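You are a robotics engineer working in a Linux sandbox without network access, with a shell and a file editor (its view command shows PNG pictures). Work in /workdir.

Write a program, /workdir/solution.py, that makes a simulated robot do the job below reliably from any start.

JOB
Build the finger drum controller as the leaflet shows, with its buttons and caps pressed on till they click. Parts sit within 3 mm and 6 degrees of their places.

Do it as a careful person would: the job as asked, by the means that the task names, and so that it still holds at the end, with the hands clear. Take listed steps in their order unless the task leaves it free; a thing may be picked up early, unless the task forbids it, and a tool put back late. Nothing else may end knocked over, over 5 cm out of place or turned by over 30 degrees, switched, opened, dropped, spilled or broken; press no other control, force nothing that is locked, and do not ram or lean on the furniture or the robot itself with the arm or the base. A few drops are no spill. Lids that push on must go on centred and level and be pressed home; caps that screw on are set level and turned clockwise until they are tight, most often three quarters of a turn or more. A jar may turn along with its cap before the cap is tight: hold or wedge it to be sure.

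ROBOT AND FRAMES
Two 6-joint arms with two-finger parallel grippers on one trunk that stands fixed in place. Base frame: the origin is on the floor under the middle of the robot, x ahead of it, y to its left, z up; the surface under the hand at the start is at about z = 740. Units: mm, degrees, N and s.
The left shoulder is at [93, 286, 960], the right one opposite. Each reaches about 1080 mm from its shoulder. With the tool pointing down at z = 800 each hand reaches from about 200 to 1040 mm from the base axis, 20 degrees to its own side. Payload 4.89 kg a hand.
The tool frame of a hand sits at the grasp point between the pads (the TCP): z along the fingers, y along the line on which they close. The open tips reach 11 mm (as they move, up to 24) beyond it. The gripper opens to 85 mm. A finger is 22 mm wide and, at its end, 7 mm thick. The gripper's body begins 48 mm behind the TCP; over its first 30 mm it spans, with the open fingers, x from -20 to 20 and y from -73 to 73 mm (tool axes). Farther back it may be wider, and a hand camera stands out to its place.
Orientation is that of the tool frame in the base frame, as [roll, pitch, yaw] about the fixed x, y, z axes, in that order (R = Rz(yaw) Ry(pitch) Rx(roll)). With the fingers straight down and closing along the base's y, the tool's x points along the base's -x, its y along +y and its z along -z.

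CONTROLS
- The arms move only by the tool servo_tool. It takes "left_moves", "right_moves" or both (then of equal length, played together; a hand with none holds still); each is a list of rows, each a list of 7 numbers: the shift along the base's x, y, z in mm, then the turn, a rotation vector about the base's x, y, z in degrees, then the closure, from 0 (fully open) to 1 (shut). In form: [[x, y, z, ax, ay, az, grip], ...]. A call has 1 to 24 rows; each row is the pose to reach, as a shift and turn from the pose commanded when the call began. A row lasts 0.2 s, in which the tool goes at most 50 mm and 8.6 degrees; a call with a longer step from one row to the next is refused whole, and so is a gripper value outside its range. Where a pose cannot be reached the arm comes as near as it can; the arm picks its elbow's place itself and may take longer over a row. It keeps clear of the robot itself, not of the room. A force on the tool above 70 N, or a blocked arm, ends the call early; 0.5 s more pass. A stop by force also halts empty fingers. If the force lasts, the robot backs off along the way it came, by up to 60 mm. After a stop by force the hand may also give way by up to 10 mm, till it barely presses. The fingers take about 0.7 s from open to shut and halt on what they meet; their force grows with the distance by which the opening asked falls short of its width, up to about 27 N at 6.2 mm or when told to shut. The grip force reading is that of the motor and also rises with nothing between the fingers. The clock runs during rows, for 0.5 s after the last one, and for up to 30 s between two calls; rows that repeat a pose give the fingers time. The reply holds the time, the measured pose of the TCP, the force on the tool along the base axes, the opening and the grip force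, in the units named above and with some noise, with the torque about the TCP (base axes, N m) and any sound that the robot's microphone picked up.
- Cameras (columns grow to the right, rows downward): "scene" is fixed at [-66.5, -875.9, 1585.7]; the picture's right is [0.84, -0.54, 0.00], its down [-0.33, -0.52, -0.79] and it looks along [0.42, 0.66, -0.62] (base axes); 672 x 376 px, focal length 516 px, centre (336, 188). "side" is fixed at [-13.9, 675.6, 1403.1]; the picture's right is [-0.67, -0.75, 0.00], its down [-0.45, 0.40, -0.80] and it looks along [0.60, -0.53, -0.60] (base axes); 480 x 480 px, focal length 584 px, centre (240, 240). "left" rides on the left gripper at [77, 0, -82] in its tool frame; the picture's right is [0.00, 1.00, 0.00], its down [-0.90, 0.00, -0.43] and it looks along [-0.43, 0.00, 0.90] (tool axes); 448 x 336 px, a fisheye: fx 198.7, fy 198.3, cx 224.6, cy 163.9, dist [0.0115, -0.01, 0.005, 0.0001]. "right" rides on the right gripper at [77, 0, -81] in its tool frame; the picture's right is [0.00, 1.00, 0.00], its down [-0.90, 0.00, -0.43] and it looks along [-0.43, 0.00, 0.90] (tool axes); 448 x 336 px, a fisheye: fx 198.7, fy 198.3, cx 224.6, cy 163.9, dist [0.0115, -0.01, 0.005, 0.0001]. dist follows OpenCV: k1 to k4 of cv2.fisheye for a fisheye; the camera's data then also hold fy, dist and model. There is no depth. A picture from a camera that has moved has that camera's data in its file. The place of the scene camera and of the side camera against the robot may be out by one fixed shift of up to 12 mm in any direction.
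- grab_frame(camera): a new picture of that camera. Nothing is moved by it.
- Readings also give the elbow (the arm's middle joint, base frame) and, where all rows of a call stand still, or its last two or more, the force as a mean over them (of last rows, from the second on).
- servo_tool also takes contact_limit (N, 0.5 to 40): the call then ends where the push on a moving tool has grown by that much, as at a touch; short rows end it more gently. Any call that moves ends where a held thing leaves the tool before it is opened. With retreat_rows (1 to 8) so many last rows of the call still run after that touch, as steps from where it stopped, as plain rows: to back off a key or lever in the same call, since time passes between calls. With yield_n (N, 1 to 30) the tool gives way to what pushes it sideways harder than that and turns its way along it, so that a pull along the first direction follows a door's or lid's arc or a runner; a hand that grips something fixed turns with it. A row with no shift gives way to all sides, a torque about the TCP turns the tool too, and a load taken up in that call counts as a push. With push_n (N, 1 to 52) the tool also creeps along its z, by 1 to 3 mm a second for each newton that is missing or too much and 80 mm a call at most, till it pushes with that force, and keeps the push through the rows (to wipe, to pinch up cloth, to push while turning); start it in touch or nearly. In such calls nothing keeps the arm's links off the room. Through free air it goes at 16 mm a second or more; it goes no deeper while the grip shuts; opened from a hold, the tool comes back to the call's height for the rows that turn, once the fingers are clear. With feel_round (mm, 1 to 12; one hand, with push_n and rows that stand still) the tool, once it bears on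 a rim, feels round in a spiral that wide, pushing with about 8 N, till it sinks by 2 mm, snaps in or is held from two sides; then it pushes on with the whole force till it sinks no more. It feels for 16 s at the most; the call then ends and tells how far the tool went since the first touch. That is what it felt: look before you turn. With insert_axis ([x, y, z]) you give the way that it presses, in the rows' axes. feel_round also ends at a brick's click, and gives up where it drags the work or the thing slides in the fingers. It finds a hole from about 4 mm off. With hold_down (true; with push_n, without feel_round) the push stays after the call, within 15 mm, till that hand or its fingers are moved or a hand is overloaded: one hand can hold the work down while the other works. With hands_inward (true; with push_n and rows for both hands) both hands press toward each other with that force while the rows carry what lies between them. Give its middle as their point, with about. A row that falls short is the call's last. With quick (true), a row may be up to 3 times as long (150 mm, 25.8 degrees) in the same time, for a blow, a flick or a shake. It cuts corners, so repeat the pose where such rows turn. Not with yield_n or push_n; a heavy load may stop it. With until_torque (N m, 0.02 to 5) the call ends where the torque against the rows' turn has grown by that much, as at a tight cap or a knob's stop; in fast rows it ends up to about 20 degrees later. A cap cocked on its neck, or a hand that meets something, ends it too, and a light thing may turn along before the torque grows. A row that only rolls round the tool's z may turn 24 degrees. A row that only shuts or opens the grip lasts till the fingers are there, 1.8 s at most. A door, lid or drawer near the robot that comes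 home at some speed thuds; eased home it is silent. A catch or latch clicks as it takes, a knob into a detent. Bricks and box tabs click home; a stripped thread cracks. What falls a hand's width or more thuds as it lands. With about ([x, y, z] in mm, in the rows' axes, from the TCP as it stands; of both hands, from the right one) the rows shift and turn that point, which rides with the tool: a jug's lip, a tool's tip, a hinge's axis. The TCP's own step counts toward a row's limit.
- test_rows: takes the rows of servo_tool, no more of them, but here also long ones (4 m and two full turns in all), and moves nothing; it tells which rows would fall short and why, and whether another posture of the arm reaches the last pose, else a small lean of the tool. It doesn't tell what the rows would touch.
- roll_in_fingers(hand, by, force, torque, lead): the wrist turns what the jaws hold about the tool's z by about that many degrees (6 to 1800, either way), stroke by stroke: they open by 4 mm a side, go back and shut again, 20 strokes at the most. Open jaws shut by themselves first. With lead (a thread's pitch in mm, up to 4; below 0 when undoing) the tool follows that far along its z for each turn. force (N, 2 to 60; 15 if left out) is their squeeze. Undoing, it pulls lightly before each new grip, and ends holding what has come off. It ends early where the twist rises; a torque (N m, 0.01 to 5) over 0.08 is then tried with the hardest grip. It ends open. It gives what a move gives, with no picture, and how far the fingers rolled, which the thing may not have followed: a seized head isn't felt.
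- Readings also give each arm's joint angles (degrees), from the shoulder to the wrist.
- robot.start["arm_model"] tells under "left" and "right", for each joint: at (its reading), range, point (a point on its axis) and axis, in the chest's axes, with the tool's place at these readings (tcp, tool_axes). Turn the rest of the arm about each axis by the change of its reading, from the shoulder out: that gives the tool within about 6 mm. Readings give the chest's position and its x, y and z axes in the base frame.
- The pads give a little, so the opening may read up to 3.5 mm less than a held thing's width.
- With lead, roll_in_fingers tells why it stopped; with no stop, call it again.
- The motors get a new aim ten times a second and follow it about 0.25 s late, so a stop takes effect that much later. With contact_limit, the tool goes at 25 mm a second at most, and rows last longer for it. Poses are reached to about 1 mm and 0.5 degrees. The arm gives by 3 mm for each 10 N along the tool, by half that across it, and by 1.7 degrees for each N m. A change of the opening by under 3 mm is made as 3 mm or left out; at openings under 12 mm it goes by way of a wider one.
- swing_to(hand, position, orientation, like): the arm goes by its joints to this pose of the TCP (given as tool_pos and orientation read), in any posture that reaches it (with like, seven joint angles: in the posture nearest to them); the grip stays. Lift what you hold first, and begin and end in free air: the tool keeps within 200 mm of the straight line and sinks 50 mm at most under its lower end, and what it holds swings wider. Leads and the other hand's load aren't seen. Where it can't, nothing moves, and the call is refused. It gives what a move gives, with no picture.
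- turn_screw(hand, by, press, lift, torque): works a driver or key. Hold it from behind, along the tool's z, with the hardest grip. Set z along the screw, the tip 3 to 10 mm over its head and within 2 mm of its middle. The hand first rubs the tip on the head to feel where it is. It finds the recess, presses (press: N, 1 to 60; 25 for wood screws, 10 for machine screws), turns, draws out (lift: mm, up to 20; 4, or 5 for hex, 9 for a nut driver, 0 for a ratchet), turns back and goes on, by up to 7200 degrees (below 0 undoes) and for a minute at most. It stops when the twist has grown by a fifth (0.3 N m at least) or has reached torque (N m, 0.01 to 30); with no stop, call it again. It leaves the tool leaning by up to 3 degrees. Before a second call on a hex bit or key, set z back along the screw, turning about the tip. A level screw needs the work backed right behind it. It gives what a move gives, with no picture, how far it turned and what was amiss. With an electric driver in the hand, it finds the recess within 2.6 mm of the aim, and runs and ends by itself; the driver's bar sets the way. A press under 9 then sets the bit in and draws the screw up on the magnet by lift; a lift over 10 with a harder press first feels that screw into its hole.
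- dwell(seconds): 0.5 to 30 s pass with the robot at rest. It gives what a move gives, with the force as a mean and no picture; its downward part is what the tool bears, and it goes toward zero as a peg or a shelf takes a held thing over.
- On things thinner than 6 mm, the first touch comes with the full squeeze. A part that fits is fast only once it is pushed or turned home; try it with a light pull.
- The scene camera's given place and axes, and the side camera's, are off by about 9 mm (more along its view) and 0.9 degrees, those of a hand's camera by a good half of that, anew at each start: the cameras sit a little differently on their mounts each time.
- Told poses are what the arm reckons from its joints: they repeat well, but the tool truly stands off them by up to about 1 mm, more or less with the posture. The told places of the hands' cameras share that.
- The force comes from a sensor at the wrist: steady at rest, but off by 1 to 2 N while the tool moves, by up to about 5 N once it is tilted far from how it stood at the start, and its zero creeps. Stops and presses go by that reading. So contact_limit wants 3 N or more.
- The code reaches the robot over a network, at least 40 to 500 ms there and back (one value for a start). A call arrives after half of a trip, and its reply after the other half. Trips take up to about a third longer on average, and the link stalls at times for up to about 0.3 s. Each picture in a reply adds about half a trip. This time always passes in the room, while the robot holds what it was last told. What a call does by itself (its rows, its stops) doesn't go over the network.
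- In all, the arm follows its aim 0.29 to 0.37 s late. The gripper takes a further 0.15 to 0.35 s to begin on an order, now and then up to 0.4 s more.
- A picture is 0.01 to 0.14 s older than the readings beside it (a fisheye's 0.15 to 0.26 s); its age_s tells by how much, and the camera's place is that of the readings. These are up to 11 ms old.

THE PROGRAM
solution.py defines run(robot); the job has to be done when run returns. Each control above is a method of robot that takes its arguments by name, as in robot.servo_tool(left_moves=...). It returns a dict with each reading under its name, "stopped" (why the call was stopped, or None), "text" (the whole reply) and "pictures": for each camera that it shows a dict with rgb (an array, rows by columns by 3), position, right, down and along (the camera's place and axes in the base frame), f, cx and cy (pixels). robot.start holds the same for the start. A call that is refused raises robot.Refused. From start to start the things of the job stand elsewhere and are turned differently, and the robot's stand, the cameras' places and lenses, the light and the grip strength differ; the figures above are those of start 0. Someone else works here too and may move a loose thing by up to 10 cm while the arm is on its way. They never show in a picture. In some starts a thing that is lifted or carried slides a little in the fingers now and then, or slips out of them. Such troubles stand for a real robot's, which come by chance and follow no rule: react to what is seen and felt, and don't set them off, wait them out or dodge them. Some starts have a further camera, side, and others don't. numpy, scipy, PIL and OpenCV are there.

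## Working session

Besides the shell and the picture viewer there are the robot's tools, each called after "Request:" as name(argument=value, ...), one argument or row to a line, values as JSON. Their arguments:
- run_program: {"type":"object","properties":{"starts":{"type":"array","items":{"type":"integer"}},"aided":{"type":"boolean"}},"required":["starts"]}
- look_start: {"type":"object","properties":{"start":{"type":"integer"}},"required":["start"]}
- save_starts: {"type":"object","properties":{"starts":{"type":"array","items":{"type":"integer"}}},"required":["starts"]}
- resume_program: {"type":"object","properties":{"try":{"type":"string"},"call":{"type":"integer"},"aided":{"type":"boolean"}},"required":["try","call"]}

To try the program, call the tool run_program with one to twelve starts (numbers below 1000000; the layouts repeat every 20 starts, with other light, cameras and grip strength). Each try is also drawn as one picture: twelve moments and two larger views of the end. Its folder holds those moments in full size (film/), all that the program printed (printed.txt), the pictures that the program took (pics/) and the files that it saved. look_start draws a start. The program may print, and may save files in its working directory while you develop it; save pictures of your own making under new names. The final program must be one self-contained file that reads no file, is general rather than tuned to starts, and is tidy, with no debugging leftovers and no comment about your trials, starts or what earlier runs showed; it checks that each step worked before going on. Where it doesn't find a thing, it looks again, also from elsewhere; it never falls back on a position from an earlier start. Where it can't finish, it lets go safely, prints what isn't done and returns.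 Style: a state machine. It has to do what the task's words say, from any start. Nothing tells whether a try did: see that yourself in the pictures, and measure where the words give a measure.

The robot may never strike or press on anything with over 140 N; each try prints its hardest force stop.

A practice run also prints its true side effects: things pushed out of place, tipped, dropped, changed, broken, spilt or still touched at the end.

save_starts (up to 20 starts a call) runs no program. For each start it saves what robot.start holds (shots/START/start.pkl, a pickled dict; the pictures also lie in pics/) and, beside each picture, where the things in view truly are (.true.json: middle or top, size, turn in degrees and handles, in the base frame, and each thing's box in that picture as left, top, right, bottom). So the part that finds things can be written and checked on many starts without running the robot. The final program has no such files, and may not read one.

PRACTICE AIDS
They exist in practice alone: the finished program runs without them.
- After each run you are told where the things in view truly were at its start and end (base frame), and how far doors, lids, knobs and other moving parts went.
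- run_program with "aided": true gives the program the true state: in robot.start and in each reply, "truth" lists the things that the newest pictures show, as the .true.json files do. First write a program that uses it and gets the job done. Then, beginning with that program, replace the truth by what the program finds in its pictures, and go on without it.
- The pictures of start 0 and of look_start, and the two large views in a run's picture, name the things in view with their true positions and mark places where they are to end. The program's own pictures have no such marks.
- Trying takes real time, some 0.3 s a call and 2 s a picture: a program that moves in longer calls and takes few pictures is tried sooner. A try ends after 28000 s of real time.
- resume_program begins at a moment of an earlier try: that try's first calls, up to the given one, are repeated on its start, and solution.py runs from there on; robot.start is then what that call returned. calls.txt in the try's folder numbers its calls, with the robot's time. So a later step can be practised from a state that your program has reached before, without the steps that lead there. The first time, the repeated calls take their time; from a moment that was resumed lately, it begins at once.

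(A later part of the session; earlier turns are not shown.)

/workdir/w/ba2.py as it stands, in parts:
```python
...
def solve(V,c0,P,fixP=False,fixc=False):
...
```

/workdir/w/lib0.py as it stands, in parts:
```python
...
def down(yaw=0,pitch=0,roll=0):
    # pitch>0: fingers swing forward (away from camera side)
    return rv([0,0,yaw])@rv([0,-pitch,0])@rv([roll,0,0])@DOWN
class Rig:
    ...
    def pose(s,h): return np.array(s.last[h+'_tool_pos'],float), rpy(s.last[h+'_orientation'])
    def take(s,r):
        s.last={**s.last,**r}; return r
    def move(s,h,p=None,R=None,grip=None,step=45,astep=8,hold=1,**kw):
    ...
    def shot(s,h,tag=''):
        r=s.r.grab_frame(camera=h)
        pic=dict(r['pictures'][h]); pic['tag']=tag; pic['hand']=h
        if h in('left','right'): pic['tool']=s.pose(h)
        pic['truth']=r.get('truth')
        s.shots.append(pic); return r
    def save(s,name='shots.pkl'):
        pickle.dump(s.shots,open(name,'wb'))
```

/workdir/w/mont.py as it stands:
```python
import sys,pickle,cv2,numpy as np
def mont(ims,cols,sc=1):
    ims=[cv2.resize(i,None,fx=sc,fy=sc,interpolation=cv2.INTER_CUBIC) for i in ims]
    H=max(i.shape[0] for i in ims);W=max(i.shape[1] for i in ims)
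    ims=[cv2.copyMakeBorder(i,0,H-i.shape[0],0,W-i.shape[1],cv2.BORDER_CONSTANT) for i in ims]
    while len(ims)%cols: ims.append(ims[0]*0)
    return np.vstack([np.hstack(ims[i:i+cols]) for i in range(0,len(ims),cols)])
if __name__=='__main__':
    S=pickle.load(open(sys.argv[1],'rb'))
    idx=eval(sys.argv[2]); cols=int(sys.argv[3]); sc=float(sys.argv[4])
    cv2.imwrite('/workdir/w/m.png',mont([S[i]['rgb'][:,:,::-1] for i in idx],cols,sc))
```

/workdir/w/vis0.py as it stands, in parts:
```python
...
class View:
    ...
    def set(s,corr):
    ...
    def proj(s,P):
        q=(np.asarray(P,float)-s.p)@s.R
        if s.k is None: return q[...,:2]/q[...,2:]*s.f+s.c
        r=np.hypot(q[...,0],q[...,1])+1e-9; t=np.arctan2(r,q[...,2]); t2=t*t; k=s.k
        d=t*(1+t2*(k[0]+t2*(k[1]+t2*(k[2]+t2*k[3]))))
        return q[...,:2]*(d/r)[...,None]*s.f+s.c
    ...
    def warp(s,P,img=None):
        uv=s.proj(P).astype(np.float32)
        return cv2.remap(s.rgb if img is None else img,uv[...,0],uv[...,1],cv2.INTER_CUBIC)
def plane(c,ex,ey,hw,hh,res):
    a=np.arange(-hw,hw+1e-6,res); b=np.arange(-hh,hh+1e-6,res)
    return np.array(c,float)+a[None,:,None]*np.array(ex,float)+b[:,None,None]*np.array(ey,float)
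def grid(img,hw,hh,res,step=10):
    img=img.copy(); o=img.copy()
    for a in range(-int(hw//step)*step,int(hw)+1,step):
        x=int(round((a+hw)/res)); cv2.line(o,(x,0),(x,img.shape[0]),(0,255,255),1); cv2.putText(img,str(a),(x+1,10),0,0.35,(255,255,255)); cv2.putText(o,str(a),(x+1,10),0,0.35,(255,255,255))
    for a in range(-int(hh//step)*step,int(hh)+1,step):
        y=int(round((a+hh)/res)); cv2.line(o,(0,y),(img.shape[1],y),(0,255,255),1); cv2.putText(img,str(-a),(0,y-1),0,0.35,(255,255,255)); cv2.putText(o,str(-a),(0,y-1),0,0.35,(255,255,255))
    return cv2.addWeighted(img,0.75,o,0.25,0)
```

```bash
cd /workdir; grep -v -e '^left_' -e '^chest' $(ls -d runs/* | tail -1)/printed.txt | head -50
```

```text
right -> [ 400. -100.  850.] err [-0.1  0.2  0.2] [ 0.1 -0.1  0. ] F [-0.6, 0.1, -0.3] op 85.1 None t 2.3 []
[0.45, 0, 0] {} [ 0.1 -0.1  0.1] [400.  -99.9 850.3] [179.9, 0.1, -180.0] [-0.2, -0.1, -0.2] 85.1 0.1 None 3.3
[0.45, 0, 0] {} [1.3 0.  0. ] [401.3 -99.9 850.3] [179.9, 0.1, -180.0] [-0.5, -0.1, 0.0] 85.1 0.1 None 4.4
[0.45, 0, 0] {} [0. 0. 0.] [401.3 -99.9 850.3] [179.9, 0.1, -180.0] [-0.6, 0.3, -0.1] 85.1 0.1 None 5.5
[0.55, 0, 0] {} [ 0.8 -0.4 -0.1] [ 402.1 -100.3  850.2] [179.9, 0.1, -180.0] [-0.3, 0.4, 0.1] 85.1 0.0 None 6.5
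[0.55, 0, 0] {} [0. 0. 0.] [ 402.1 -100.3  850.2] [179.9, 0.1, -180.0] [-0.4, 0.3, 0.3] 85.1 0.0 None 7.6
[0.55, 0, 0] {} [ 1.6  0.4 -0.2] [403.7 -99.9 850. ] [179.9, 0.1, -180.0] [-0.6, 0.3, 0.7] 85.1 0.1 None 8.6
[0.55, 0, 0] {} [0.  0.1 0.1] [403.7 -99.8 850.1] [179.9, 0.1, -180.0] [-0.5, 0.2, 1.3] 85.1 0.0 None 9.7
[0.7, 0, 0] {} [ 0.9 -0.5  0.3] [ 404.6 -100.3  850.4] [179.9, 0.1, -180.0] [-0.3, 0.3, 0.7] 85.1 0.1 None 10.7
[0.7, 0, 0] {} [ 0.5  0.9 -0.2] [405.1 -99.4 850.2] [179.9, 0.1, -180.0] [-0.8, 0.2, 0.9] 85.1 0.0 None 11.8
[0.7, 0, 0] {} [ 0.8 -0.7  0. ] [ 405.9 -100.1  850.2] [179.9, 0.1, -180.0] [-0.7, 0.2, 0.8] 85.1 0.1 None 12.8
[0.7, 0, 0] {} [ 1.3  0.4 -0.1] [407.2 -99.7 850.1] [179.9, 0.1, -180.0] [-1.4, 0.4, 0.5] 85.1 0.1 None 13.9
[1.0, 0, 0] {} [0. 0. 0.] [407.2 -99.7 850.1] [179.9, 0.1, -180.0] [-1.6, 0.2, 0.4] 85.1 0.1 None 14.9
[1.0, 0, 0] {} [1.6 0.2 0.1] [408.8 -99.5 850.2] [179.9, 0.1, -180.0] [-0.5, 0.0, 0.8] 85.1 0.1 None 16.0
[1.0, 0, 0] {} [ 0.9 -0.7  0.1] [ 409.7 -100.2  850.3] [179.9, 0.1, -180.0] [-0.8, -0.2, 0.7] 85.1 0.0 None 17.1
[1.0, 0, 0] {} [ 1.3  0.5 -0.1] [411.  -99.7 850.2] [179.9, 0.1, -180.0] [-1.0, 0.0, 0.0] 85.1 0.0 None 18.1
[1.0, 0, 0] {} [ 0.8 -0.5  0.2] [ 411.8 -100.2  850.4] [179.9, 0.1, -180.0] [-0.4, -0.2, 0.5] 85.1 0.0 None 19.2
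[1.5, 0, 0] {} [ 1.6  0.2 -0.2] [ 413.4 -100.   850.2] [179.9, 0.1, -180.0] [-0.3, 0.1, 0.6] 85.1 0.1 None 20.2
[1.5, 0, 0] {} [1.1 0.3 0.1] [414.5 -99.7 850.3] [179.9, 0.1, -180.0] [-1.3, 0.2, 0.2] 85.1 0.0 None 21.3
[1.5, 0, 0] {} [ 1.5  0.4 -0.3] [416.  -99.3 850. ] [179.9, 0.1, -180.0] [-0.2, 0.1, -0.5] 85.1 0.0 None 22.3
[1.5, 0, 0] {} [ 2.3 -0.5  0.2] [418.3 -99.8 850.2] [179.9, 0.1, -180.0] [-0.6, 0.6, 0.6] 85.1 0.1 None 23.4
[3, 0, 0] {} [ 2.1 -0.4 -0.1] [ 420.4 -100.2  850.1] [179.9, 0.1, -180.0] [-0.9, 0.0, -0.3] 85.1 0.0 None 24.4
[-3, 0, 0] {} [-2.6  0.5  0. ] [417.8 -99.7 850.1] [179.9, 0.1, -180.0] [0.1, 0.3, 0.5] 85.1 0.1 None 25.5
[3, 0, 0] {} [ 2.2 -0.2 -0.1] [420.  -99.9 850. ] [179.9, 0.1, -180.0] [-0.5, 0.8, -0.5] 85.1 0.0 None 26.6
[-3, 0, 0] {} [-2.1  0.2  0.2] [417.9 -99.7 850.2] [179.9, 0.1, -180.0] [-0.2, 0.4, 0.0] 85.1 0.1 None 27.6
[3, 0, 0] {} [ 2.4 -0.2 -0.1] [420.3 -99.9 850.1] [179.9, 0.1, -180.0] [-0.9, 0.5, 0.5] 85.1 0.0 None 28.7
[-3, 0, 0] {} [-2.2  0.4  0.1] [418.1 -99.5 850.2] [179.9, 0.1, -180.0] [-0.6, 0.4, 0.8] 85.1 0.0 None 29.7
[0, 0, -5] {} [-0.3  0.1 -5. ] [417.8 -99.4 845.2] [179.9, 0.1, -180.0] [-0.7, 0.7, 0.0] 85.1 0.0 None 30.8
[0, 0, -5] {} [ 0.1 -0.3 -5.2] [417.9 -99.7 840. ] [179.9, 0.1, -180.0] [-0.6, 0.2, 0.6] 85.1 0.1 None 31.8
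[0, 0, -5] {} [ 0.   0.  -5.3] [417.9 -99.7 834.7] [179.9, 0.1, -180.0] [0.1, 0.4, 0.5] 85.1 0.1 None 32.9
[0, 0, -5] {} [ 0.   0.  -4.8] [417.9 -99.7 829.9] [179.9, 0.1, -180.0] [-1.0, 0.3, 0.7] 85.1 0.0 None 33.9
[0, 0, 0] {} [0. 0. 0.] [417.9 -99.7 829.9] [179.9, 0.1, -180.0] [-1.0, 0.2, 0.5] 63.8 0.0 None 35.2
[0, 0, 0] {} [0. 0. 0.] [417.9 -99.7 829.9] [179.9, 0.1, -180.0] [-0.8, 0.4, 0.6] 42.2 0.0 None 36.6
[0, 0, 0] {} [0. 0. 0.] [417.9 -99.7 829.9] [179.9, 0.1, -180.0] [-1.0, 0.1, 0.8] 33.8 0.0 None 37.9
[0, 0, 0] {} [0. 0. 0.] [417.9 -99.7 829.9] [179.9, 0.1, -180.0] [-0.8, 0.6, 0.7] 25.1 0.0 None 39.1
[0, 0, 0] {} [0. 0. 0.] [417.9 -99.7 829.9] [179.9, 0.1, -180.0] [-0.9, 0.0, 0.7] 17.1 0.0 None 40.2
[0, 0, 0] {} [0. 0. 0.] [417.9 -99.7 829.9] [179.9, 0.1, -180.0] [-0.8, 0.4, 0.5] 8.4 0.1 None 41.4
[0, 0, 0] {} [0. 0. 0.] [417.9 -99.7 829.9] [179.9, 0.1, -180.0] [-1.0, 0.0, 0.6] 4.9 0.1 None 43.1
[0, 0, 0] {} [0. 0. 0.] [417.9 -99.7 829.9] [179.9, 0.1, -180.0] [-1.2, 0.3, 0.5] 0.0 21.3 None 44.3
right -> [ 400. -100.  775.] err [-0.1  0.   0.3] [0. 0. 0.] F [0.1, 0.3, 0.1] op 0.0 None t 45.8 []
[0, 0, -20] {'contact_limit': 4} [ -0.2  -0.2 -10.6] [ 399.7 -100.2  764.7] [-179.9, 0.0, -180.0] [0.3, -0.3, 0.2] 4.9 2.7 stopped in row 1 (right hand): the force on the tool passed its limit at 70 N (the readings are from after the stop); the commanded pose is now the measured one 47.1
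t: 47.1
right_tool_pos: [399.7, -100.2, 764.7]
right_orientation: [-179.9, 0.0, -180.0]
right_wrist_force: [0.3, -0.3, 0.2]
right_torque: [0.04, 0.04, 0.0]
right_opening: 4.9
right_finger_force: 2.7
right_joint angles: [26.6, 22.5, 0.0, 129.4, 151.9, 90.1, 26.6]
right_elbow: [202.0, -341.0, 1352.9]
```

```bash
cd /workdir; cat >> w/lib0.py <<'E'
np.set_printoptions(suppress=True,linewidth=200)
def gw(w): return float(np.clip(1-w/85,0,1))
def rel(g,h,d=(0,0,0),n=2,grip=None,ramp=False,**kw):
    if grip is not None: g.grip[h]=grip
    p0,R0=g.pose(h); d=np.array(d,float)
    rows=[[*map(float,d*((i+1)/n if ramp else 1)),0,0,0,g.grip[h]] for i in range(n)]
    r=g.take(g.r.servo_tool(**{h+'_moves':rows},**kw))
    extra=[l for l in r['text'].split('\n') if not l.startswith(('left','right','chest','t:','stops so'))]
    print(' ',d,kw,'at',g.pose(h)[0],r[h+'_orientation'],'F',r[h+'_wrist_force'],'T',r[h+'_torque'],'op',r[h+'_opening'],r[h+'_finger_force'],r['t'],extra)
    return r
def tr(r,name):
    print('   TRUTH',[(t['name'].split()[0],t['centre'],t['yaw'],t['tilt']) for t in (r.get('truth') or []) if name in t['name']])
def exact(g,h,p,R,tol=0.3):
    for i in range(6):
        g.move(h,p,R,hold=2) if i==0 else None
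        e=np.array(p)-g.pose(h)[0]
        if np.hypot(*e[:2])<tol: break
        rel(g,h,[e[0],e[1],e[2]+(1.5 if i%2==0 else 0)])
E
cat > solution.py <<'E'
import sys,os
sys.path.insert(0,'/workdir/w')
from lib0 import *
def run(robot):
    g=Rig(robot); h='right'
    g.move('left',[500,480,1050])
    pcb=np.array([643,-187.7]); case=np.array([637.95,74.7])
    off=np.array([22,-4.])
    R=down(90)
    g.move(h,[*(pcb+off),830],R,grip=gw(30),hold=2); g.shot(h,'pre')
    exact(g,h,[*(pcb+off),782],R)
    rel(g,h,[0,0,777-g.pose(h)[0][2]],5,ramp=True); g.shot(h,'open')
    rel(g,h,n=1,grip=1); rel(g,h); tr(g.shot(h,'held'),'circuit')
    rel(g,h,[0,0,50],6,ramp=True); rel(g,h,n=3); tr(g.shot(h,'lifted'),'circuit')
    g.move(h,[*(case+off),827],R,step=20,hold=2); tr(g.shot(h,'over'),'circuit')
    exact(g,h,[*(case+off),800],R); tr(g.shot(h,'low'),'circuit')
    for i in range(8):
        r=rel(g,h,[0,0,-2],2,ramp=True,contact_limit=4)
        if r['stopped']: break
    tr(g.shot(h,'touch'),'circuit')
    rel(g,h,n=10,push_n=8); tr(g.shot(h,'push'),'circuit')
    rel(g,h,n=10,push_n=20); tr(g.shot(h,'push'),'circuit')
    rel(g,h,[0,0,5],3,ramp=True)
    rel(g,h,n=1,grip=gw(30)); rel(g,h,[0,0,60],4,ramp=True); tr(g.shot(h,'done'),'circuit')
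    g.move(h,[660,75,860],down(0,-15),grip=0,hold=2); tr(g.shot(h,'done'),'c')
    g.move(h,[500,-300,1000],down())
    h='left'
    pan=np.array([637.3,339.5]); case=np.array([637.0,74.05]); off=np.array([24.5,0])
    R=down(-90)
    g.move(h,[*(pan+off),900],R,grip=gw(30),hold=2)
    g.move(h,[*(pan+off),830],R,grip=gw(30),hold=2); g.shot(h,'pre')
    exact(g,h,[*(pan+off),792],R)
    rel(g,h,[0,0,786-g.pose(h)[0][2]],5,ramp=True); g.shot(h,'open')
    rel(g,h,n=1,grip=1); rel(g,h); tr(g.shot(h,'held'),'panel')
    rel(g,h,[0,0,60],6,ramp=True); rel(g,h,n=3); tr(g.shot(h,'lifted'),'panel')
    g.move(h,[*(case+off),846],R,step=20,hold=2); tr(g.shot(h,'over'),'panel')
    exact(g,h,[*(case+off),826],R); tr(g.shot(h,'low'),'panel')
    for i in range(12):
        r=rel(g,h,[0,0,-2],2,ramp=True,contact_limit=4)
        if r['stopped']: break
    tr(g.shot(h,'touch'),'panel')
    rel(g,h,n=10,push_n=8); tr(g.shot(h,'push'),'panel')
    rel(g,h,n=10,push_n=20); tr(g.shot(h,'push'),'panel')
    rel(g,h,[0,0,5],3,ramp=True)
    rel(g,h,n=1,grip=gw(30)); rel(g,h,[0,0,60],4,ramp=True); tr(g.shot(h,'done'),'panel')
    g.move(h,[660,75,880],down(0,-15),grip=0,hold=2); tr(g.shot(h,'done'),'c')
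    g.save()
E
```

```text
(no output)
```

Request:
run_program(
  starts=[0],
  aided=true,
)

```text
start 0: the program ran to its end; ended at 92 s after 77 calls; force stops 0; side effects: none; picture: runs/006_start0/film.png
truly, at the start (base frame, mm): controller case middle [638.0, 75.0, 766.0], turned -90.0 degrees; green circuit board middle [643.0, -187.0, 766.0], turned -90.0 degrees; cream top panel middle [638.0, 340.0, 765.0], turned -90.0 degrees; red arcade button middle [398.0, 211.0, 753.0], turned -78.0 degrees; yellow arcade button middle [481.0, 445.0, 762.0], turned -136.0 degrees; blue arcade button middle [485.0, 188.0, 762.0], turned 68.0 degrees; blue arcade button middle [440.0, 283.0, 762.0], turned -104.0 degrees; red arcade button middle [343.0, 383.0, 753.0], turned -106.0 degrees; yellow arcade button middle [479.0, 368.0, 762.0], turned -158.0 degrees; silver encoder cap middle [446.0, 19.0, 757.0], turned 40.0 degrees; silver encoder cap middle [499.0, -38.0, 757.0], turned 178.0 degrees; silver encoder cap middle [487.0, -186.0, 757.0], turned 116.0 degrees; silver encoder cap middle [602.0, -332.0, 748.0], turned 87.0 degrees; orange fader cap middle [496.0, -330.0, 747.0], turned -115.0 degrees; grey project board middle [593.0, 75.0, 748.0], turned -90.0 degrees; teal band t-shirt middle [628.0, 669.0, 776.0], its own corners (two of the hem, then the upper outer ends) [[623.0, 748.0, 745.0], [631.0, 676.0, 745.0], [529.0, 619.0, 745.0], [704.0, 723.0, 745.0]], the middle of its top edge [605.0, 585.0, 749.0], 21% lying open
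truly, at the end (base frame, mm): controller case middle [638.0, 75.0, 766.0], turned -90.0 degrees; green circuit board middle [638.0, 75.0, 776.0], turned -90.0 degrees; cream top panel middle [638.0, 74.0, 791.0], turned -90.0 degrees; red arcade button middle [398.0, 211.0, 753.0], turned -78.0 degrees; yellow arcade button middle [481.0, 445.0, 762.0], turned -136.0 degrees; blue arcade button middle [485.0, 188.0, 762.0], turned 68.0 degrees; blue arcade button middle [440.0, 283.0, 762.0], turned -104.0 degrees; red arcade button middle [343.0, 383.0, 753.0], turned -106.0 degrees; yellow arcade button middle [479.0, 368.0, 762.0], turned -158.0 degrees; silver encoder cap middle [446.0, 19.0, 757.0], turned 40.0 degrees; silver encoder cap middle [499.0, -38.0, 757.0], turned 178.0 degrees; silver encoder cap middle [487.0, -186.0, 757.0], turned 116.0 degrees; silver encoder cap middle [602.0, -332.0, 748.0], turned 87.0 degrees; orange fader cap middle [496.0, -330.0, 747.0], turned -115.0 degrees; grey project board middle [593.0, 75.0, 748.0], turned -90.0 degrees; controller leaflet middle [871.0, 97.0, 873.0], turned -88.0 degrees
 4} at [661.6  73.9 817.9] [-179.9, 0.2, 90.1] F [-0.1, 0.2, -2.9] T [-0.04, -0.07, 0.0] op 8.0 26.8 74.1 []
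  [ 0.  0. -2.] {'contact_limit': 4} at [661.6  73.9 815.6] [-179.9, 0.2, 90.1] F [0.0, 0.0, -2.6] T [-0.01, -0.05, 0.01] op 8.0 27.0 75.1 []
  [ 0.  0. -2.] {'contact_limit': 4} at [662.   73.8 813.6] [-179.9, 0.2, 90.1] F [0.2, 0.0, -2.6] T [0.01, -0.02, 0.01] op 8.0 26.9 76.2 []
  [ 0.  0. -2.] {'contact_limit': 4} at [662.   74.1 812.1] [-179.7, 0.0, 90.1] F [0.4, -0.3, -1.6] T [0.15, 0.1, 0.01] op 8.0 26.9 77.2 []
  [ 0.  0. -2.] {'contact_limit': 4} at [661.9  74.1 811.7] [-179.8, 0.1, 90.1] F [0.3, -0.1, -2.0] T [0.05, 0.01, 0.0] op 8.0 26.9 78.5 ["stopped in row 2 (left hand): the force on the tool changed by as much as was asked; the commanded pose now lies on the row's line, as far along as the tool got"]
   TRUTH [('cream', [637.0, 74.0, 792.0], -90.0, 1)]
  [0. 0. 0.] {'push_n': 8} at [662.   74.1 811.1] [-179.7, 0.3, 90.1] F [-1.0, 0.6, 5.1] T [0.02, 0.16, -0.01] op 8.0 26.6 81.3 []
   TRUTH [('cream', [638.0, 74.0, 791.0], -90.0, 1)]
  [0. 0. 0.] {'push_n': 20} at [662.2  73.9 810.8] [-179.9, 0.2, 90.1] F [-1.9, 1.0, 16.3] T [-0.08, 0.22, -0.01] op 8.0 27.1 84.0 []
   TRUTH [('cream', [638.0, 74.0, 791.0], -90.0, 2)]
  [0. 0. 5.] {} at [662.2  73.9 810.9] [-179.9, 0.1, 90.1] F [1.1, -0.5, 5.4] T [-0.04, 0.12, -0.01] op 8.0 26.9 85.4 []
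  [0. 0. 0.] {} at [662.2  74.  811.3] [-179.8, -0.1, 90.1] F [0.5, 0.3, -0.6] T [-0.05, 0.06, 0.02] op 29.6 0.1 87.1 []
  [ 0.  0. 60.] {} at [661.8  74.  867.4] [-180.0, 0.0, 90.1] F [0.4, 0.0, -1.3] T [0.0, 0.03, 0.02] op 29.6 0.0 88.5 []
   TRUTH [('cream', [638.0, 74.0, 791.0], -90.0, 2)]
left -> [660.  75. 880.] err [-0.7  0.4 -0.8] [0.  0.1 0. ] F [0.3, 0.4, -1.1] op 85.1 None t 92.1 []
   TRUTH [('controller', [638.0, 75.0, 766.0], -90.0, 0), ('green', [638.0, 75.0, 776.0], -90.0, 0), ('cream', [638.0, 74.0, 791.0], -90.0, 2), ('red', [398.0, 211.0, 753.0], -78.0, 0), ('yellow', [481.0, 445.0, 762.0], -136.0, 0), ('blue', [485.0, 188.0, 762.0], 68.0, 0), ('blue', [440.0, 283.0, 762.0], -104.0, 0), ('red', [343.0, 383.0, 753.0], -106.0, 0), ('yellow', [479.0, 368.0, 762.0], -158.0, 0), ('silver', [446.0, 19.0, 757.0], 40.0, 0), ('silver', [499.0, -38.0, 757.0], 178.0, 0), ('silver', [487.0, -186.0, 757.0], 116.0, 0), ('silver', [602.0, -332.0, 748.0], 87.0, 0), ('orange', [496.0, -330.0, 747.0], -115.0, 90), ('grey', [593.0, 75.0, 748.0], -90.0, 0), ('controller', [871.0, 97.0, 873.0], -88.0, 0)]
```

```bash
cd /workdir; R=$(ls -d runs/* | tail -1); head -62 $R/printed.txt | cut -c1-260; python3 w/mont.py $R/shots.pkl "[3,4,5,8,10,14,15,16,17,19,20,21]" 4 1
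```

```text
left -> [ 500.  480. 1050.] err [-0.4  0.1  0.5] [-0.1  0.  -0. ] F [0.0, -0.2, -0.3] op 85.1 None t 1.7 []
right -> [ 665.  -191.7  830. ] err [-0.1  0.   0. ] [-0.2 -0.1 -0.1] F [-1.1, 0.4, 0.7] op 30.4 None t 5.2 []
right -> [ 665.  -191.7  782. ] err [0.1 0.2 0.4] [ 0.1  0.3 -0.1] F [0.1, 0.0, 0.8] op 30.4 None t 6.7 []
  [ 0.   0.  -5.4] {} at [ 665.  -191.7  776.7] [179.7, 0.1, -90.1] F [0.0, 0.5, 0.3] T [-0.09, 0.0, 0.01] op 30.4 0.0 8.3 []
  [0. 0. 0.] {} at [ 664.9 -191.8  776.8] [179.7, 0.1, -90.1] F [0.4, 0.3, 0.7] T [-0.04, 0.06, 0.02] op 14.1 27.0 9.7 []
  [0. 0. 0.] {} at [ 664.9 -191.8  776.8] [179.8, 0.1, -90.1] F [0.0, -0.1, 1.0] T [0.07, 0.13, 0.04] op 14.1 26.8 10.7 []
   TRUTH [('green', [643.0, -187.0, 766.0], -90.0, 0)]
  [ 0.  0. 50.] {} at [ 664.7 -191.7  826.3] [179.7, 0.1, -90.1] F [-0.1, 0.0, -0.8] T [0.01, -0.04, 0.0] op 14.1 26.3 12.7 []
  [0. 0. 0.] {} at [ 664.7 -191.7  826.7] [179.8, 0.1, -90.1] F [-0.3, 0.2, -0.3] T [-0.02, -0.06, -0.01] op 14.1 27.1 13.9 []
   TRUTH [('green', [643.0, -187.0, 816.0], -90.0, 0)]
right -> [660.   70.7 827. ] err [ 0.2 -0.6 -0.2] [0.4 0.  0.4] F [0.0, -0.3, -0.9] op 14.1 None t 17.9 []
   TRUTH [('green', [638.0, 74.0, 816.0], -90.0, 0)]
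right -> [660.   70.7 800. ] err [0.6 0.6 0.6] [-0.2 -0.1 -0.1] F [-0.4, 0.0, -0.9] op 14.1 None t 19.2 []
  [-0.65 -0.6   0.9 ] {} at [659.3  70.9 801.5] [-179.9, -0.2, -90.1] F [0.0, -0.1, -0.5] T [0.04, -0.01, 0.01] op 14.1 26.9 20.2 []
  [ 0.65 -0.2  -1.5 ] {} at [660.2  70.5 799.5] [-179.9, -0.2, -90.1] F [-0.8, 0.1, -1.4] T [0.0, -0.12, 0.01] op 14.1 27.5 21.3 []
  [-0.25  0.2   2.  ] {} at [660.3  70.4 801.2] [-179.9, -0.2, -90.1] F [0.0, 0.0, -1.7] T [0.01, -0.01, 0.0] op 14.1 26.7 22.3 []
  [-0.35  0.3  -1.2 ] {} at [659.2  71.  800.6] [-179.9, -0.2, -90.1] F [0.1, 0.0, -1.7] T [0.01, 0.0, 0.0] op 14.1 26.6 23.4 []
  [ 0.75 -0.3   0.9 ] {} at [660.4  70.6 801. ] [-179.9, -0.2, -90.1] F [-0.3, 0.1, -1.4] T [0.0, -0.05, 0.0] op 14.1 26.6 24.5 []
  [-0.45  0.1  -1.  ] {} at [660.4  70.6 800.6] [-179.9, -0.2, -90.1] F [-0.7, 0.0, -1.7] T [0.01, -0.11, 0.0] op 14.1 27.1 25.5 []
   TRUTH [('green', [638.0, 75.0, 790.0], -90.0, 1)]
  [ 0.  0. -2.] {'contact_limit': 4} at [660.5  70.5 797.8] [-179.9, -0.2, -90.1] F [0.2, -0.3, -1.0] T [0.06, 0.01, 0.01] op 14.1 26.7 26.6 []
  [ 0.  0. -2.] {'contact_limit': 4} at [660.4  70.4 796.5] [-179.9, -0.2, -90.1] F [-0.3, 0.1, -0.9] T [-0.01, -0.07, 0.01] op 14.1 26.9 27.7 []
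  [ 0.  0. -2.] {'contact_limit': 4} at [660.2  70.6 793.9] [-179.9, -0.2, -90.1] F [-0.6, 0.3, -0.9] T [0.01, -0.02, 0.04] op 14.1 27.3 28.7 []
  [ 0.  0. -2.] {'contact_limit': 4} at [660.4  70.4 792.3] [-179.9, -0.2, -90.1] F [-0.7, 0.5, -0.6] T [-0.06, -0.13, 0.01] op 14.1 26.7 29.8 []
  [ 0.  0. -2.] {'contact_limit': 4} at [660.4  70.6 790.3] [-179.9, -0.2, -90.1] F [-0.5, 0.4, -0.9] T [-0.05, -0.08, 0.02] op 14.1 26.9 30.8 []
  [ 0.  0. -2.] {'contact_limit': 4} at [660.1  70.7 788.5] [-179.9, -0.2, -90.1] F [-0.2, 0.4, -0.7] T [-0.04, -0.05, 0.0] op 14.1 26.9 31.9 []
  [ 0.  0. -2.] {'contact_limit': 4} at [660.3  70.9 786.9] [179.9, 0.1, -90.1] F [0.1, 0.7, 1.0] T [0.13, 0.03, 0.04] op 14.1 27.2 32.9 []
  [ 0.  0. -2.] {'contact_limit': 4} at [660.2  71.  786.9] [180.0, 0.0, -90.1] F [0.2, 0.2, 0.3] T [-0.05, 0.05, 0.0] op 14.1 26.5 34.2 ["stopped in row 2 (right hand): the force on the tool changed by as much as was asked; the commanded pose now lies on the 
   TRUTH [('green', [638.0, 75.0, 776.0], -90.0, 0)]
  [0. 0. 0.] {'push_n': 8} at [660.3  71.1 786.9] [-179.9, 0.0, -90.0] F [-1.3, -1.4, 5.7] T [0.24, -0.03, 0.1] op 14.1 27.0 36.9 []
   TRUTH [('green', [638.0, 75.0, 776.0], -90.0, 0)]
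  [0. 0. 0.] {'push_n': 20} at [660.4  71.1 786.9] [-179.9, 0.1, -90.0] F [-4.5, -3.3, 18.7] T [-0.13, 0.12, 0.0] op 14.1 26.3 39.6 []
   TRUTH [('green', [638.0, 75.0, 776.0], -90.0, 0)]
  [0. 0. 5.] {} at [660.4  71.1 786.9] [-179.9, 0.1, -90.0] F [-1.8, -1.5, 8.2] T [0.16, 0.06, 0.03] op 14.1 26.6 41.0 []
  [0. 0. 0.] {} at [660.3  71.1 786.9] [-179.9, 0.1, -90.0] F [0.3, 0.1, 0.4] T [-0.01, 0.03, 0.01] op 30.4 0.1 43.1 []
  [ 0.  0. 60.] {} at [660.3  70.7 842.5] [179.9, -0.3, -90.0] F [-0.4, 0.6, 0.4] T [-0.09, -0.05, -0.01] op 30.4 0.1 44.5 []
   TRUTH [('green', [638.0, 75.0, 776.0], -90.0, 0)]
right -> [660.  75. 860.] err [ 0.5  0.3 -0.3] [-0.1  0.  -0.3] F [-1.0, 0.5, 0.5] op 85.1 None t 48.0 []
   TRUTH [('controller', [638.0, 75.0, 766.0], -90.0, 0), ('green', [638.0, 75.0, 776.0], -90.0, 0), ('cream', [638.0, 340.0, 765.0], -90.0, 0), ('red', [398.0, 211.0, 753.0], -78.0, 0), ('yellow', [481.0, 445.0, 762.0], -136.0, 0), ('blue', [485.0, 188.0, 762
right -> [ 500. -300. 1000.] err [-0.8  0.  -0.2] [-0.2  0.2 -0.1] F [-0.4, 0.6, -0.1] op 85.1 None t 51.0 []
left -> [661.8 339.5 900. ] err [-0.1  0.2 -0.3] [-0.1  0.1  0.1] F [0.0, 0.3, -0.3] op 30.0 None t 54.4 []
left -> [661.8 339.5 830. ] err [-0.1  0.1 -0.1] [-0.1  0.1  0.1] F [-0.3, -0.1, -0.5] op 30.0 None t 55.9 []
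left -> [661.8 339.5 792. ] err [0.  0.  0.7] [ 0.4 -0.2  0.1] F [0.1, -0.2, -0.3] op 30.0 None t 57.2 []
  [ 0.   0.  -6.7] {} at [662.  339.6 785.7] [179.8, -0.4, 90.1] F [-0.1, 0.0, -0.9] T [0.01, -0.03, 0.03] op 30.0 0.1 58.9 []
  [0. 0. 0.] {} at [662.1 339.6 785.8] [179.8, -0.4, 90.0] F [0.5, 0.3, -0.4] T [-0.03, -0.05, -0.02] op 8.0 26.6 60.2 []
  [0. 0. 0.] {} at [662.1 339.6 785.8] [179.8, -0.4, 90.0] F [0.2, 0.2, -0.2] T [0.02, -0.06, 0.0] op 8.0 27.1 61.3 []
   TRUTH [('cream', [638.0, 340.0, 765.0], -90.0, 0)]
  [ 0.  0. 60.] {} at [661.8 339.5 845.7] [179.7, -0.4, 90.1] F [0.2, -0.2, -3.2] T [0.05, -0.04, -0.01] op 8.0 26.6 63.2 []
  [0. 0. 0.] {} at [661.9 339.5 846.1] [179.7, -0.4, 90.1] F [0.1, -0.1, -3.2] T [0.02, -0.04, 0.0] op 8.0 26.4 64.5 []
   TRUTH [('cream', [637.0, 340.0, 825.0], -90.0, 0)]
left -> [661.5  74.  846. ] err [-0.2  0.2 -0.1] [-0.2  0.2 -0.4] F [0.3, 0.0, -3.4] op 8.0 None t 68.4 []
   TRUTH [('cream', [637.0, 74.0, 826.0], -90.0, 1)]
left -> [661.5  74.  826. ] err [-0.2 -0.  -0.5] [-0.2  0.1  0.1] F [0.3, -0.2, -2.9] op 8.0 None t 69.8 []
   TRUTH [('cream', [637.0, 74.0, 805.0], -90.0, 1)]
  [ 0.  0. -2.] {'contact_limit': 4} at [661.6  74.  823.9] [-179.9, 0.2, 90.1] F [0.2, 0.1, -3.0] T [-0.01, -0.03, 0.02] op 8.0 26.5 70.9 []
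  [ 0.  0. -2.] {'contact_limit': 4} at [661.9  74.1 821.6] [-179.9, 0.2, 90.1] F [0.5, -0.4, -3.5] T [0.06, 0.01, 0.02] op 8.0 27.0 72.0 []
  [ 0.  0. -2.] {'contact_limit': 4} at [661.6  73.8 819.5] [-179.9, 0.2, 90.1] F [0.2, -0.1, -3.2] T [0.02, -0.02, 0.02] op 8.0 26.8 73.0 []
  [ 0.  0. -2.] {'contact_limit': 4} at [661.6  73.9 817.9] [-179.9, 0.2, 90.1] F [-0.1, 0.2, -2.9] T [-0.04, -0.07, 0.0] op 8.0 26.8 74.1 []
  [ 0.  0. -2.] {'contact_limit': 4} at [661.6  73.9 815.6] [-179.9, 0.2, 90.1] F [0.0, 0.0, -2.6] T [-0.01, -0.05, 0.01] op 8.0 27.0 75.1 []
  [ 0.  0. -2.] {'contact_limit': 4} at [662.   73.8 813.6] [-179.9, 0.2, 90.1] F [0.2, 0.0, -2.6] T [0.01, -0.02, 0.01] op 8.0 26.9 76.2 []
  [ 0.  0. -2.] {'contact_limit': 4} at [662.   74.1 812.1] [-179.7, 0.0, 90.1] F [0.4, -0.3, -1.6] T [0.15, 0.1, 0.01] op 8.0 26.9 77.2 []
  [ 0.  0. -2.] {'contact_limit': 4} at [661.9  74.1 811.7] [-179.8, 0.1, 90.1] F [0.3, -0.1, -2.0] T [0.05, 0.01, 0.0] op 8.0 26.9 78.5 ["stopped in row 2 (left hand): the force on the tool changed by as much as was asked; the commanded pose now lies on the r
```

View /workdir/w/m.png

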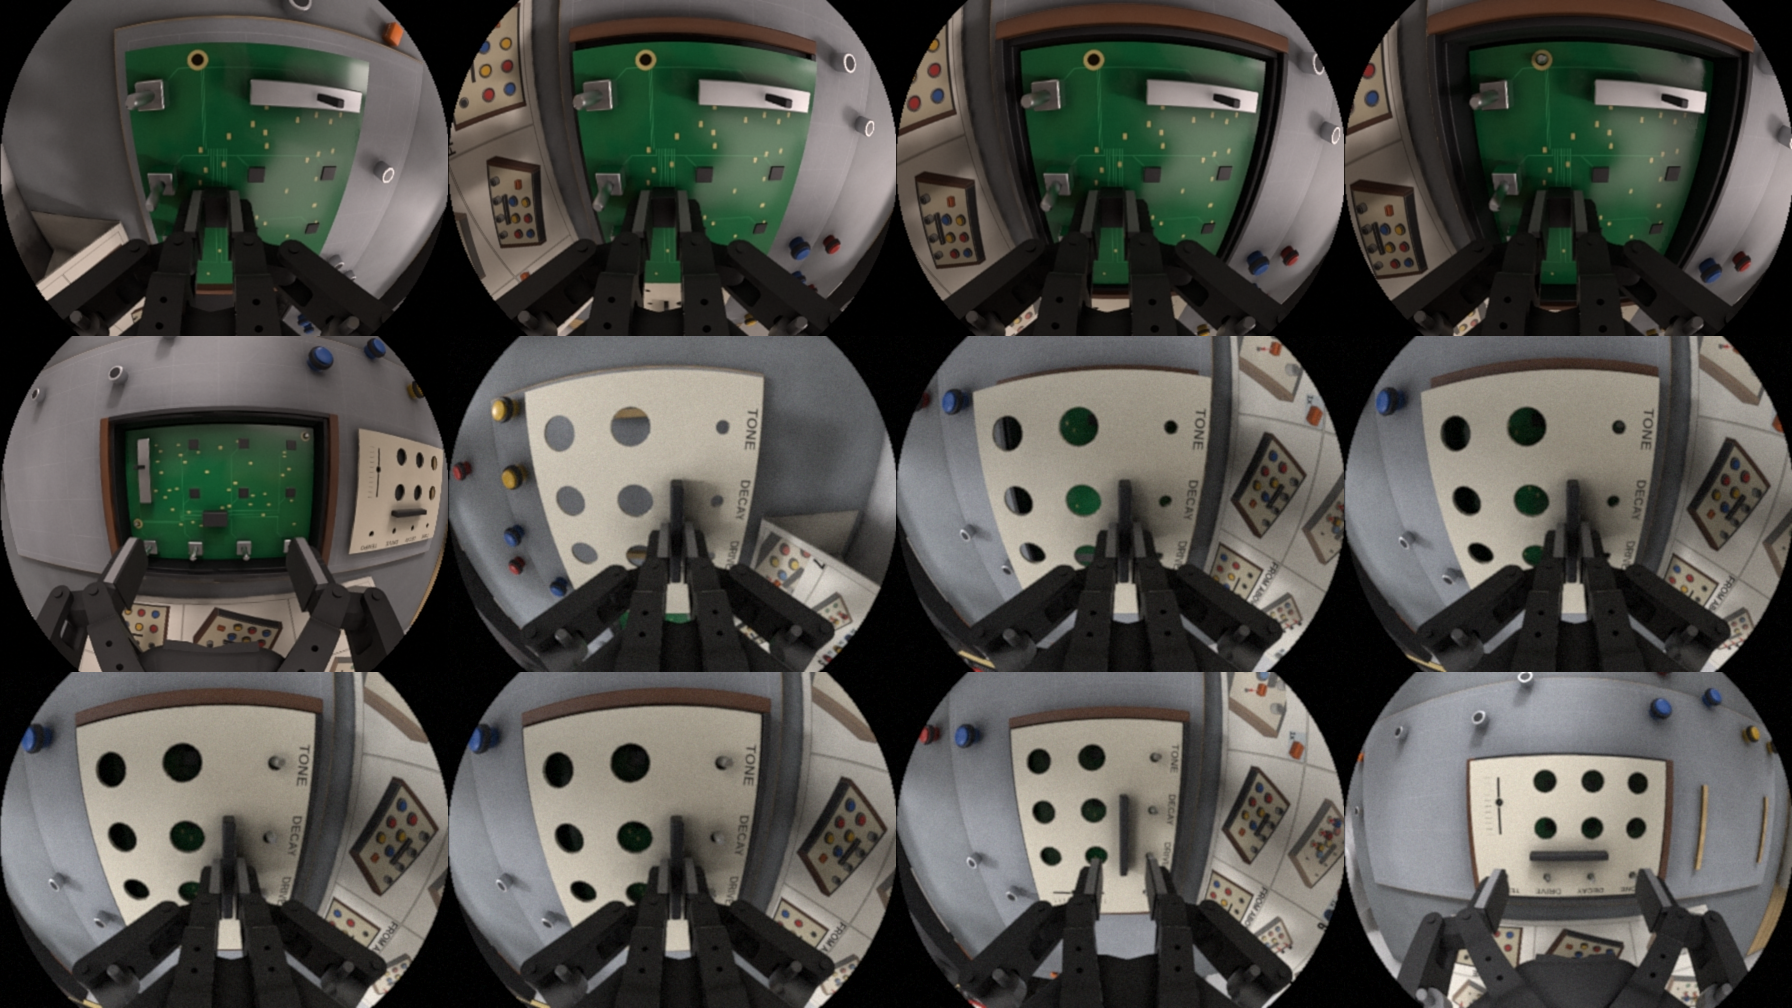

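```bash
cd /workdir/w; cat > edge0.py <<'E'
from vis0 import *
np.set_printoptions(suppress=True,linewidth=200)
def rv(v): return Rot.from_rotvec(v,degrees=True).as_matrix()
def circle(c,r,n,sign=1):
    a=np.arange(n)*2*np.pi/n; d=np.c_[np.cos(a),np.sin(a),0*a]
    return np.array(c)+r*d, sign*np.c_[-d[:,1],d[:,0],0*a]
def line(a,b,step=5,m=3):
    a=np.array(a,float);b=np.array(b,float);L=np.linalg.norm(b-a);t=(b-a)/L
    s=np.linspace(m,L-m,max(2,int(L/step))); return a+s[:,None]*t,np.tile(t,(len(s),1))
def rect(cx,cy,hx,hy,z,step=5,m=3,sign=1):
    c=[(cx-hx,cy-hy,z),(cx+hx,cy-hy,z),(cx+hx,cy+hy,z),(cx-hx,cy+hy,z)]
    P,T=cat([line(c[i],c[(i+1)%4],step,m) for i in range(4)]); return P,T*sign
def cat(L): return np.vstack([l[0] for l in L]),np.vstack([l[1] for l in L])
def feats(v):
    if not hasattr(v,'F'):
        f=v.rgb.astype(np.float32); R,G,B=f[...,0],f[...,1],f[...,2]
        v.F={'lum':(R+G+B)/3,'green':G-(R+B)/2,'red':R-(G+B)/2,'brass':R-B}
    return v.F
def find(v,img,P,T,L,th):
    """bright side is to the left of T seen from above"""
    a=v.proj(P); t=v.proj(P+T*0.2)-a; t/=np.linalg.norm(t,axis=1,keepdims=True)+1e-9
    n=np.c_[t[:,1],-t[:,0]]
    s=np.arange(-L-1,L+1.01,0.5)
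    q=a[:,None,None]+s[None,:,None,None]*n[:,None,None]+np.array([-1,0,1.])[None,None,:,None]*t[:,None,None]
    pr=ndi.map_coordinates(img,[q[...,1],q[...,0]],order=1,mode='nearest').mean(2)
    g=ndi.gaussian_filter1d(pr,1.6,axis=1,order=1,mode='nearest')*2
    i=(g[:,2:-2]*np.exp(-0.5*(s[2:-2]/L/1.2)**2)).argmax(1)+2; k=np.arange(len(a))
    i=i+np.argmax(np.c_[g[k,i-1],g[k,i],g[k,i+1]],1)-1
    y0,y1,y2=g[k,i-1],g[k,i],g[k,i+1]
    d=s[i]+0.25*(y0-y2)/np.minimum(y0-2*y1+y2,-1e-6)
    ok=(y1>th)&(y1>=y0)&(y1>=y2)&(np.hypot(*(a-v.c).T)<215)&(a[:,1]>3)&(a[:,1]<332)
    return a+np.where(ok,d,0)[:,None]*n,n,ok
def fit(model,x0,sig,Ls=(6,3,2,2),verbose=False):
    x=np.array(x0,float); x0=x.copy(); sig=np.array(sig,float)
    for L in Ls:
        ob=[find(v,feats(v)[c],P,T,L,th) for v,c,th,P,T in model(x)]
        def res(x): return np.concatenate([((v.proj(P)-e)*n).sum(1)[ok] for (v,c,th,P,T),(e,n,ok) in zip(model(x),ob)])
        for it in range(4):
            r=res(x); J=np.array([(res(x+np.eye(len(x))[i]*1e-3)-r)/1e-3 for i in range(len(x))]).T
            w=1/(1+(r/(0.2*L if it<2 else 0.15*L))**2)/0.3**2
            H=J.T@(J*w[:,None])+np.diag(1/sig**2); x=x-np.linalg.solve(H,J.T@(w*r)+(x-x0)/sig**2)
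    r=res(x); return x,np.sqrt(np.diag(np.linalg.inv(H))),np.median(abs(r)),(abs(r)<0.7).sum(),sum(len(o[2]) for o in ob)
def place(x,PT):
    R=rv([x[3],x[4],0])@rv([0,0,x[5]]); return PT[0]@R.T+x[:3],PT[1]@R.T
def panel(rb=12,rs=4,hx=105,hy=76,dy=0,ey=52,fy=-30,ex=72,fx=72):
    return cat([rect(0,0,hx,hy,0)]+[circle((x,y+dy,0),rb,20,-1) for x in(-72,-24,24) for y in(-2,-50)]+[circle((x,ey,0),rs,8,-1) for x in(-ex,-ex/3,ex/3,ex)]+[circle((fx,fy,0),rs,8,-1)])
E
cat > t1.py <<'E'
from edge0 import *
S=pickle.load(open('/workdir/runs/004_start0/shots.pkl','rb'))
cl=np.load('corr_l0.npy'); cr=np.load('corr_r0.npy')
V=[View(s,cl) for s in S[30:40]]
def model(x):
    P,T=place(x[:6],panel(*x[12:21])); return [(v.set(x[6:12]),'lum',8,P+x[21+3*i:24+3*i],T) for i,v in enumerate(V)]
o=fit(model,[638,340,760,0,0,-90,*cl,12,4,105,76,0,52,-30,72,72]+[0]*30,[10,10,10,2,2,5]+[5,5,5,1,1,1]+[2]*9+[0.2]*30)
print(o[0][:21].round(2),o[1][:21].round(2),o[2:],cl.round(2),sep='\n')
S=pickle.load(open('/workdir/runs/006_start0/shots.pkl','rb'))
c2=o[0][6:12]; PT=panel(*o[0][12:21])
for i in range(11,22):
    v=View(S[i],c2); t=[t for t in S[i]['truth'] if 'panel' in t['name']][0]
    x0=[t['centre'][0]-0.7,t['centre'][1]-0.5,t['centre'][2]-5,0,0,-90]
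    o=fit(lambda x:[(v,'lum',8,*place(x,PT))],x0,[10,10,10,5,5,5])
    print(i,S[i]['tag'],o[0].round(2),o[1].round(2),o[2].round(2),o[3:],t['centre'],t['tilt'])
k=1/6
cv2.imwrite('m.png',grid(np.clip(v.warp(plane([637,74.05,783],[0,-1,0],[-1,0,0],120,86,k))[:,:,::-1]*1.3,0,255).astype(np.uint8),120,86,k))
E
python3 t1.py
```

```text
[637.38 338.7  759.55  -0.04   0.03 -90.15  -2.56   0.92  -8.35  -0.21   0.15   0.08  11.52   3.64 105.1   76.2   -0.07  51.7  -30.04  71.9   71.97]
[0.07 0.07 0.26 0.02 0.03 0.1  0.14 0.12 0.26 0.02 0.03 0.09 0.01 0.02 0.04 0.03 0.03 0.04 0.07 0.05 0.06]
(np.float64(0.09847228964385044), np.int64(2857), 3040)
[-3.    0.39 -8.61 -0.33  0.35  0.01]
11 pre [637.6  338.63 759.58  -0.13   0.06 -90.13] [0.04 0.03 0.06 0.06 0.08 0.03] 0.12 (np.int64(246), 304) [638.0, 340.0, 765.0] 0
12 open [637.51 338.54 759.6   -0.05   0.11 -90.17] [0.04 0.03 0.04 0.04 0.06 0.03] 0.13 (np.int64(219), 304) [638.0, 340.0, 765.0] 0
13 held [637.02 338.52 759.52  -0.03   0.1  -90.11] [0.04 0.03 0.05 0.05 0.06 0.03] 0.13 (np.int64(223), 304) [638.0, 340.0, 765.0] 0
14 lifted [636.47 338.41 819.68   0.09  -0.48 -89.99] [0.05 0.03 0.05 0.05 0.07 0.03] 0.18 (np.int64(194), 304) [637.0, 340.0, 825.0] 0
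15 over [635.85  72.88 819.79  -0.55   0.21 -90.43] [0.05 0.03 0.05 0.05 0.06 0.03] 0.17 (np.int64(218), 304) [637.0, 74.0, 826.0] 1
16 low [636.27  72.7  799.23  -0.56   0.17 -89.88] [0.04 0.03 0.05 0.05 0.06 0.03] 0.12 (np.int64(217), 304) [637.0, 74.0, 805.0] 1
17 touch [636.48  72.71 785.65  -0.33   0.36 -89.88] [0.04 0.03 0.05 0.05 0.06 0.03] 0.11 (np.int64(213), 304) [637.0, 74.0, 792.0] 1
18 push [636.5   72.39 785.23  -0.75   1.02 -89.88] [0.04 0.03 0.05 0.05 0.06 0.03] 0.13 (np.int64(214), 304) [638.0, 74.0, 791.0] 1
19 push [637.03  72.38 785.43  -1.37   1.83 -89.93] [0.04 0.03 0.05 0.05 0.06 0.03] 0.13 (np.int64(212), 304) [638.0, 74.0, 791.0] 2
20 done [636.54  72.95 785.79  -1.18   1.67 -89.88] [0.05 0.04 0.07 0.06 0.09 0.03] 0.08 (np.int64(251), 304) [638.0, 74.0, 791.0] 2
21 done [637.02  72.64 785.83  -1.51   1.79 -90.02] [0.04 0.05 0.07 0.07 0.09 0.03] 0.15 (np.int64(275), 304) [638.0, 74.0, 791.0] 2
```

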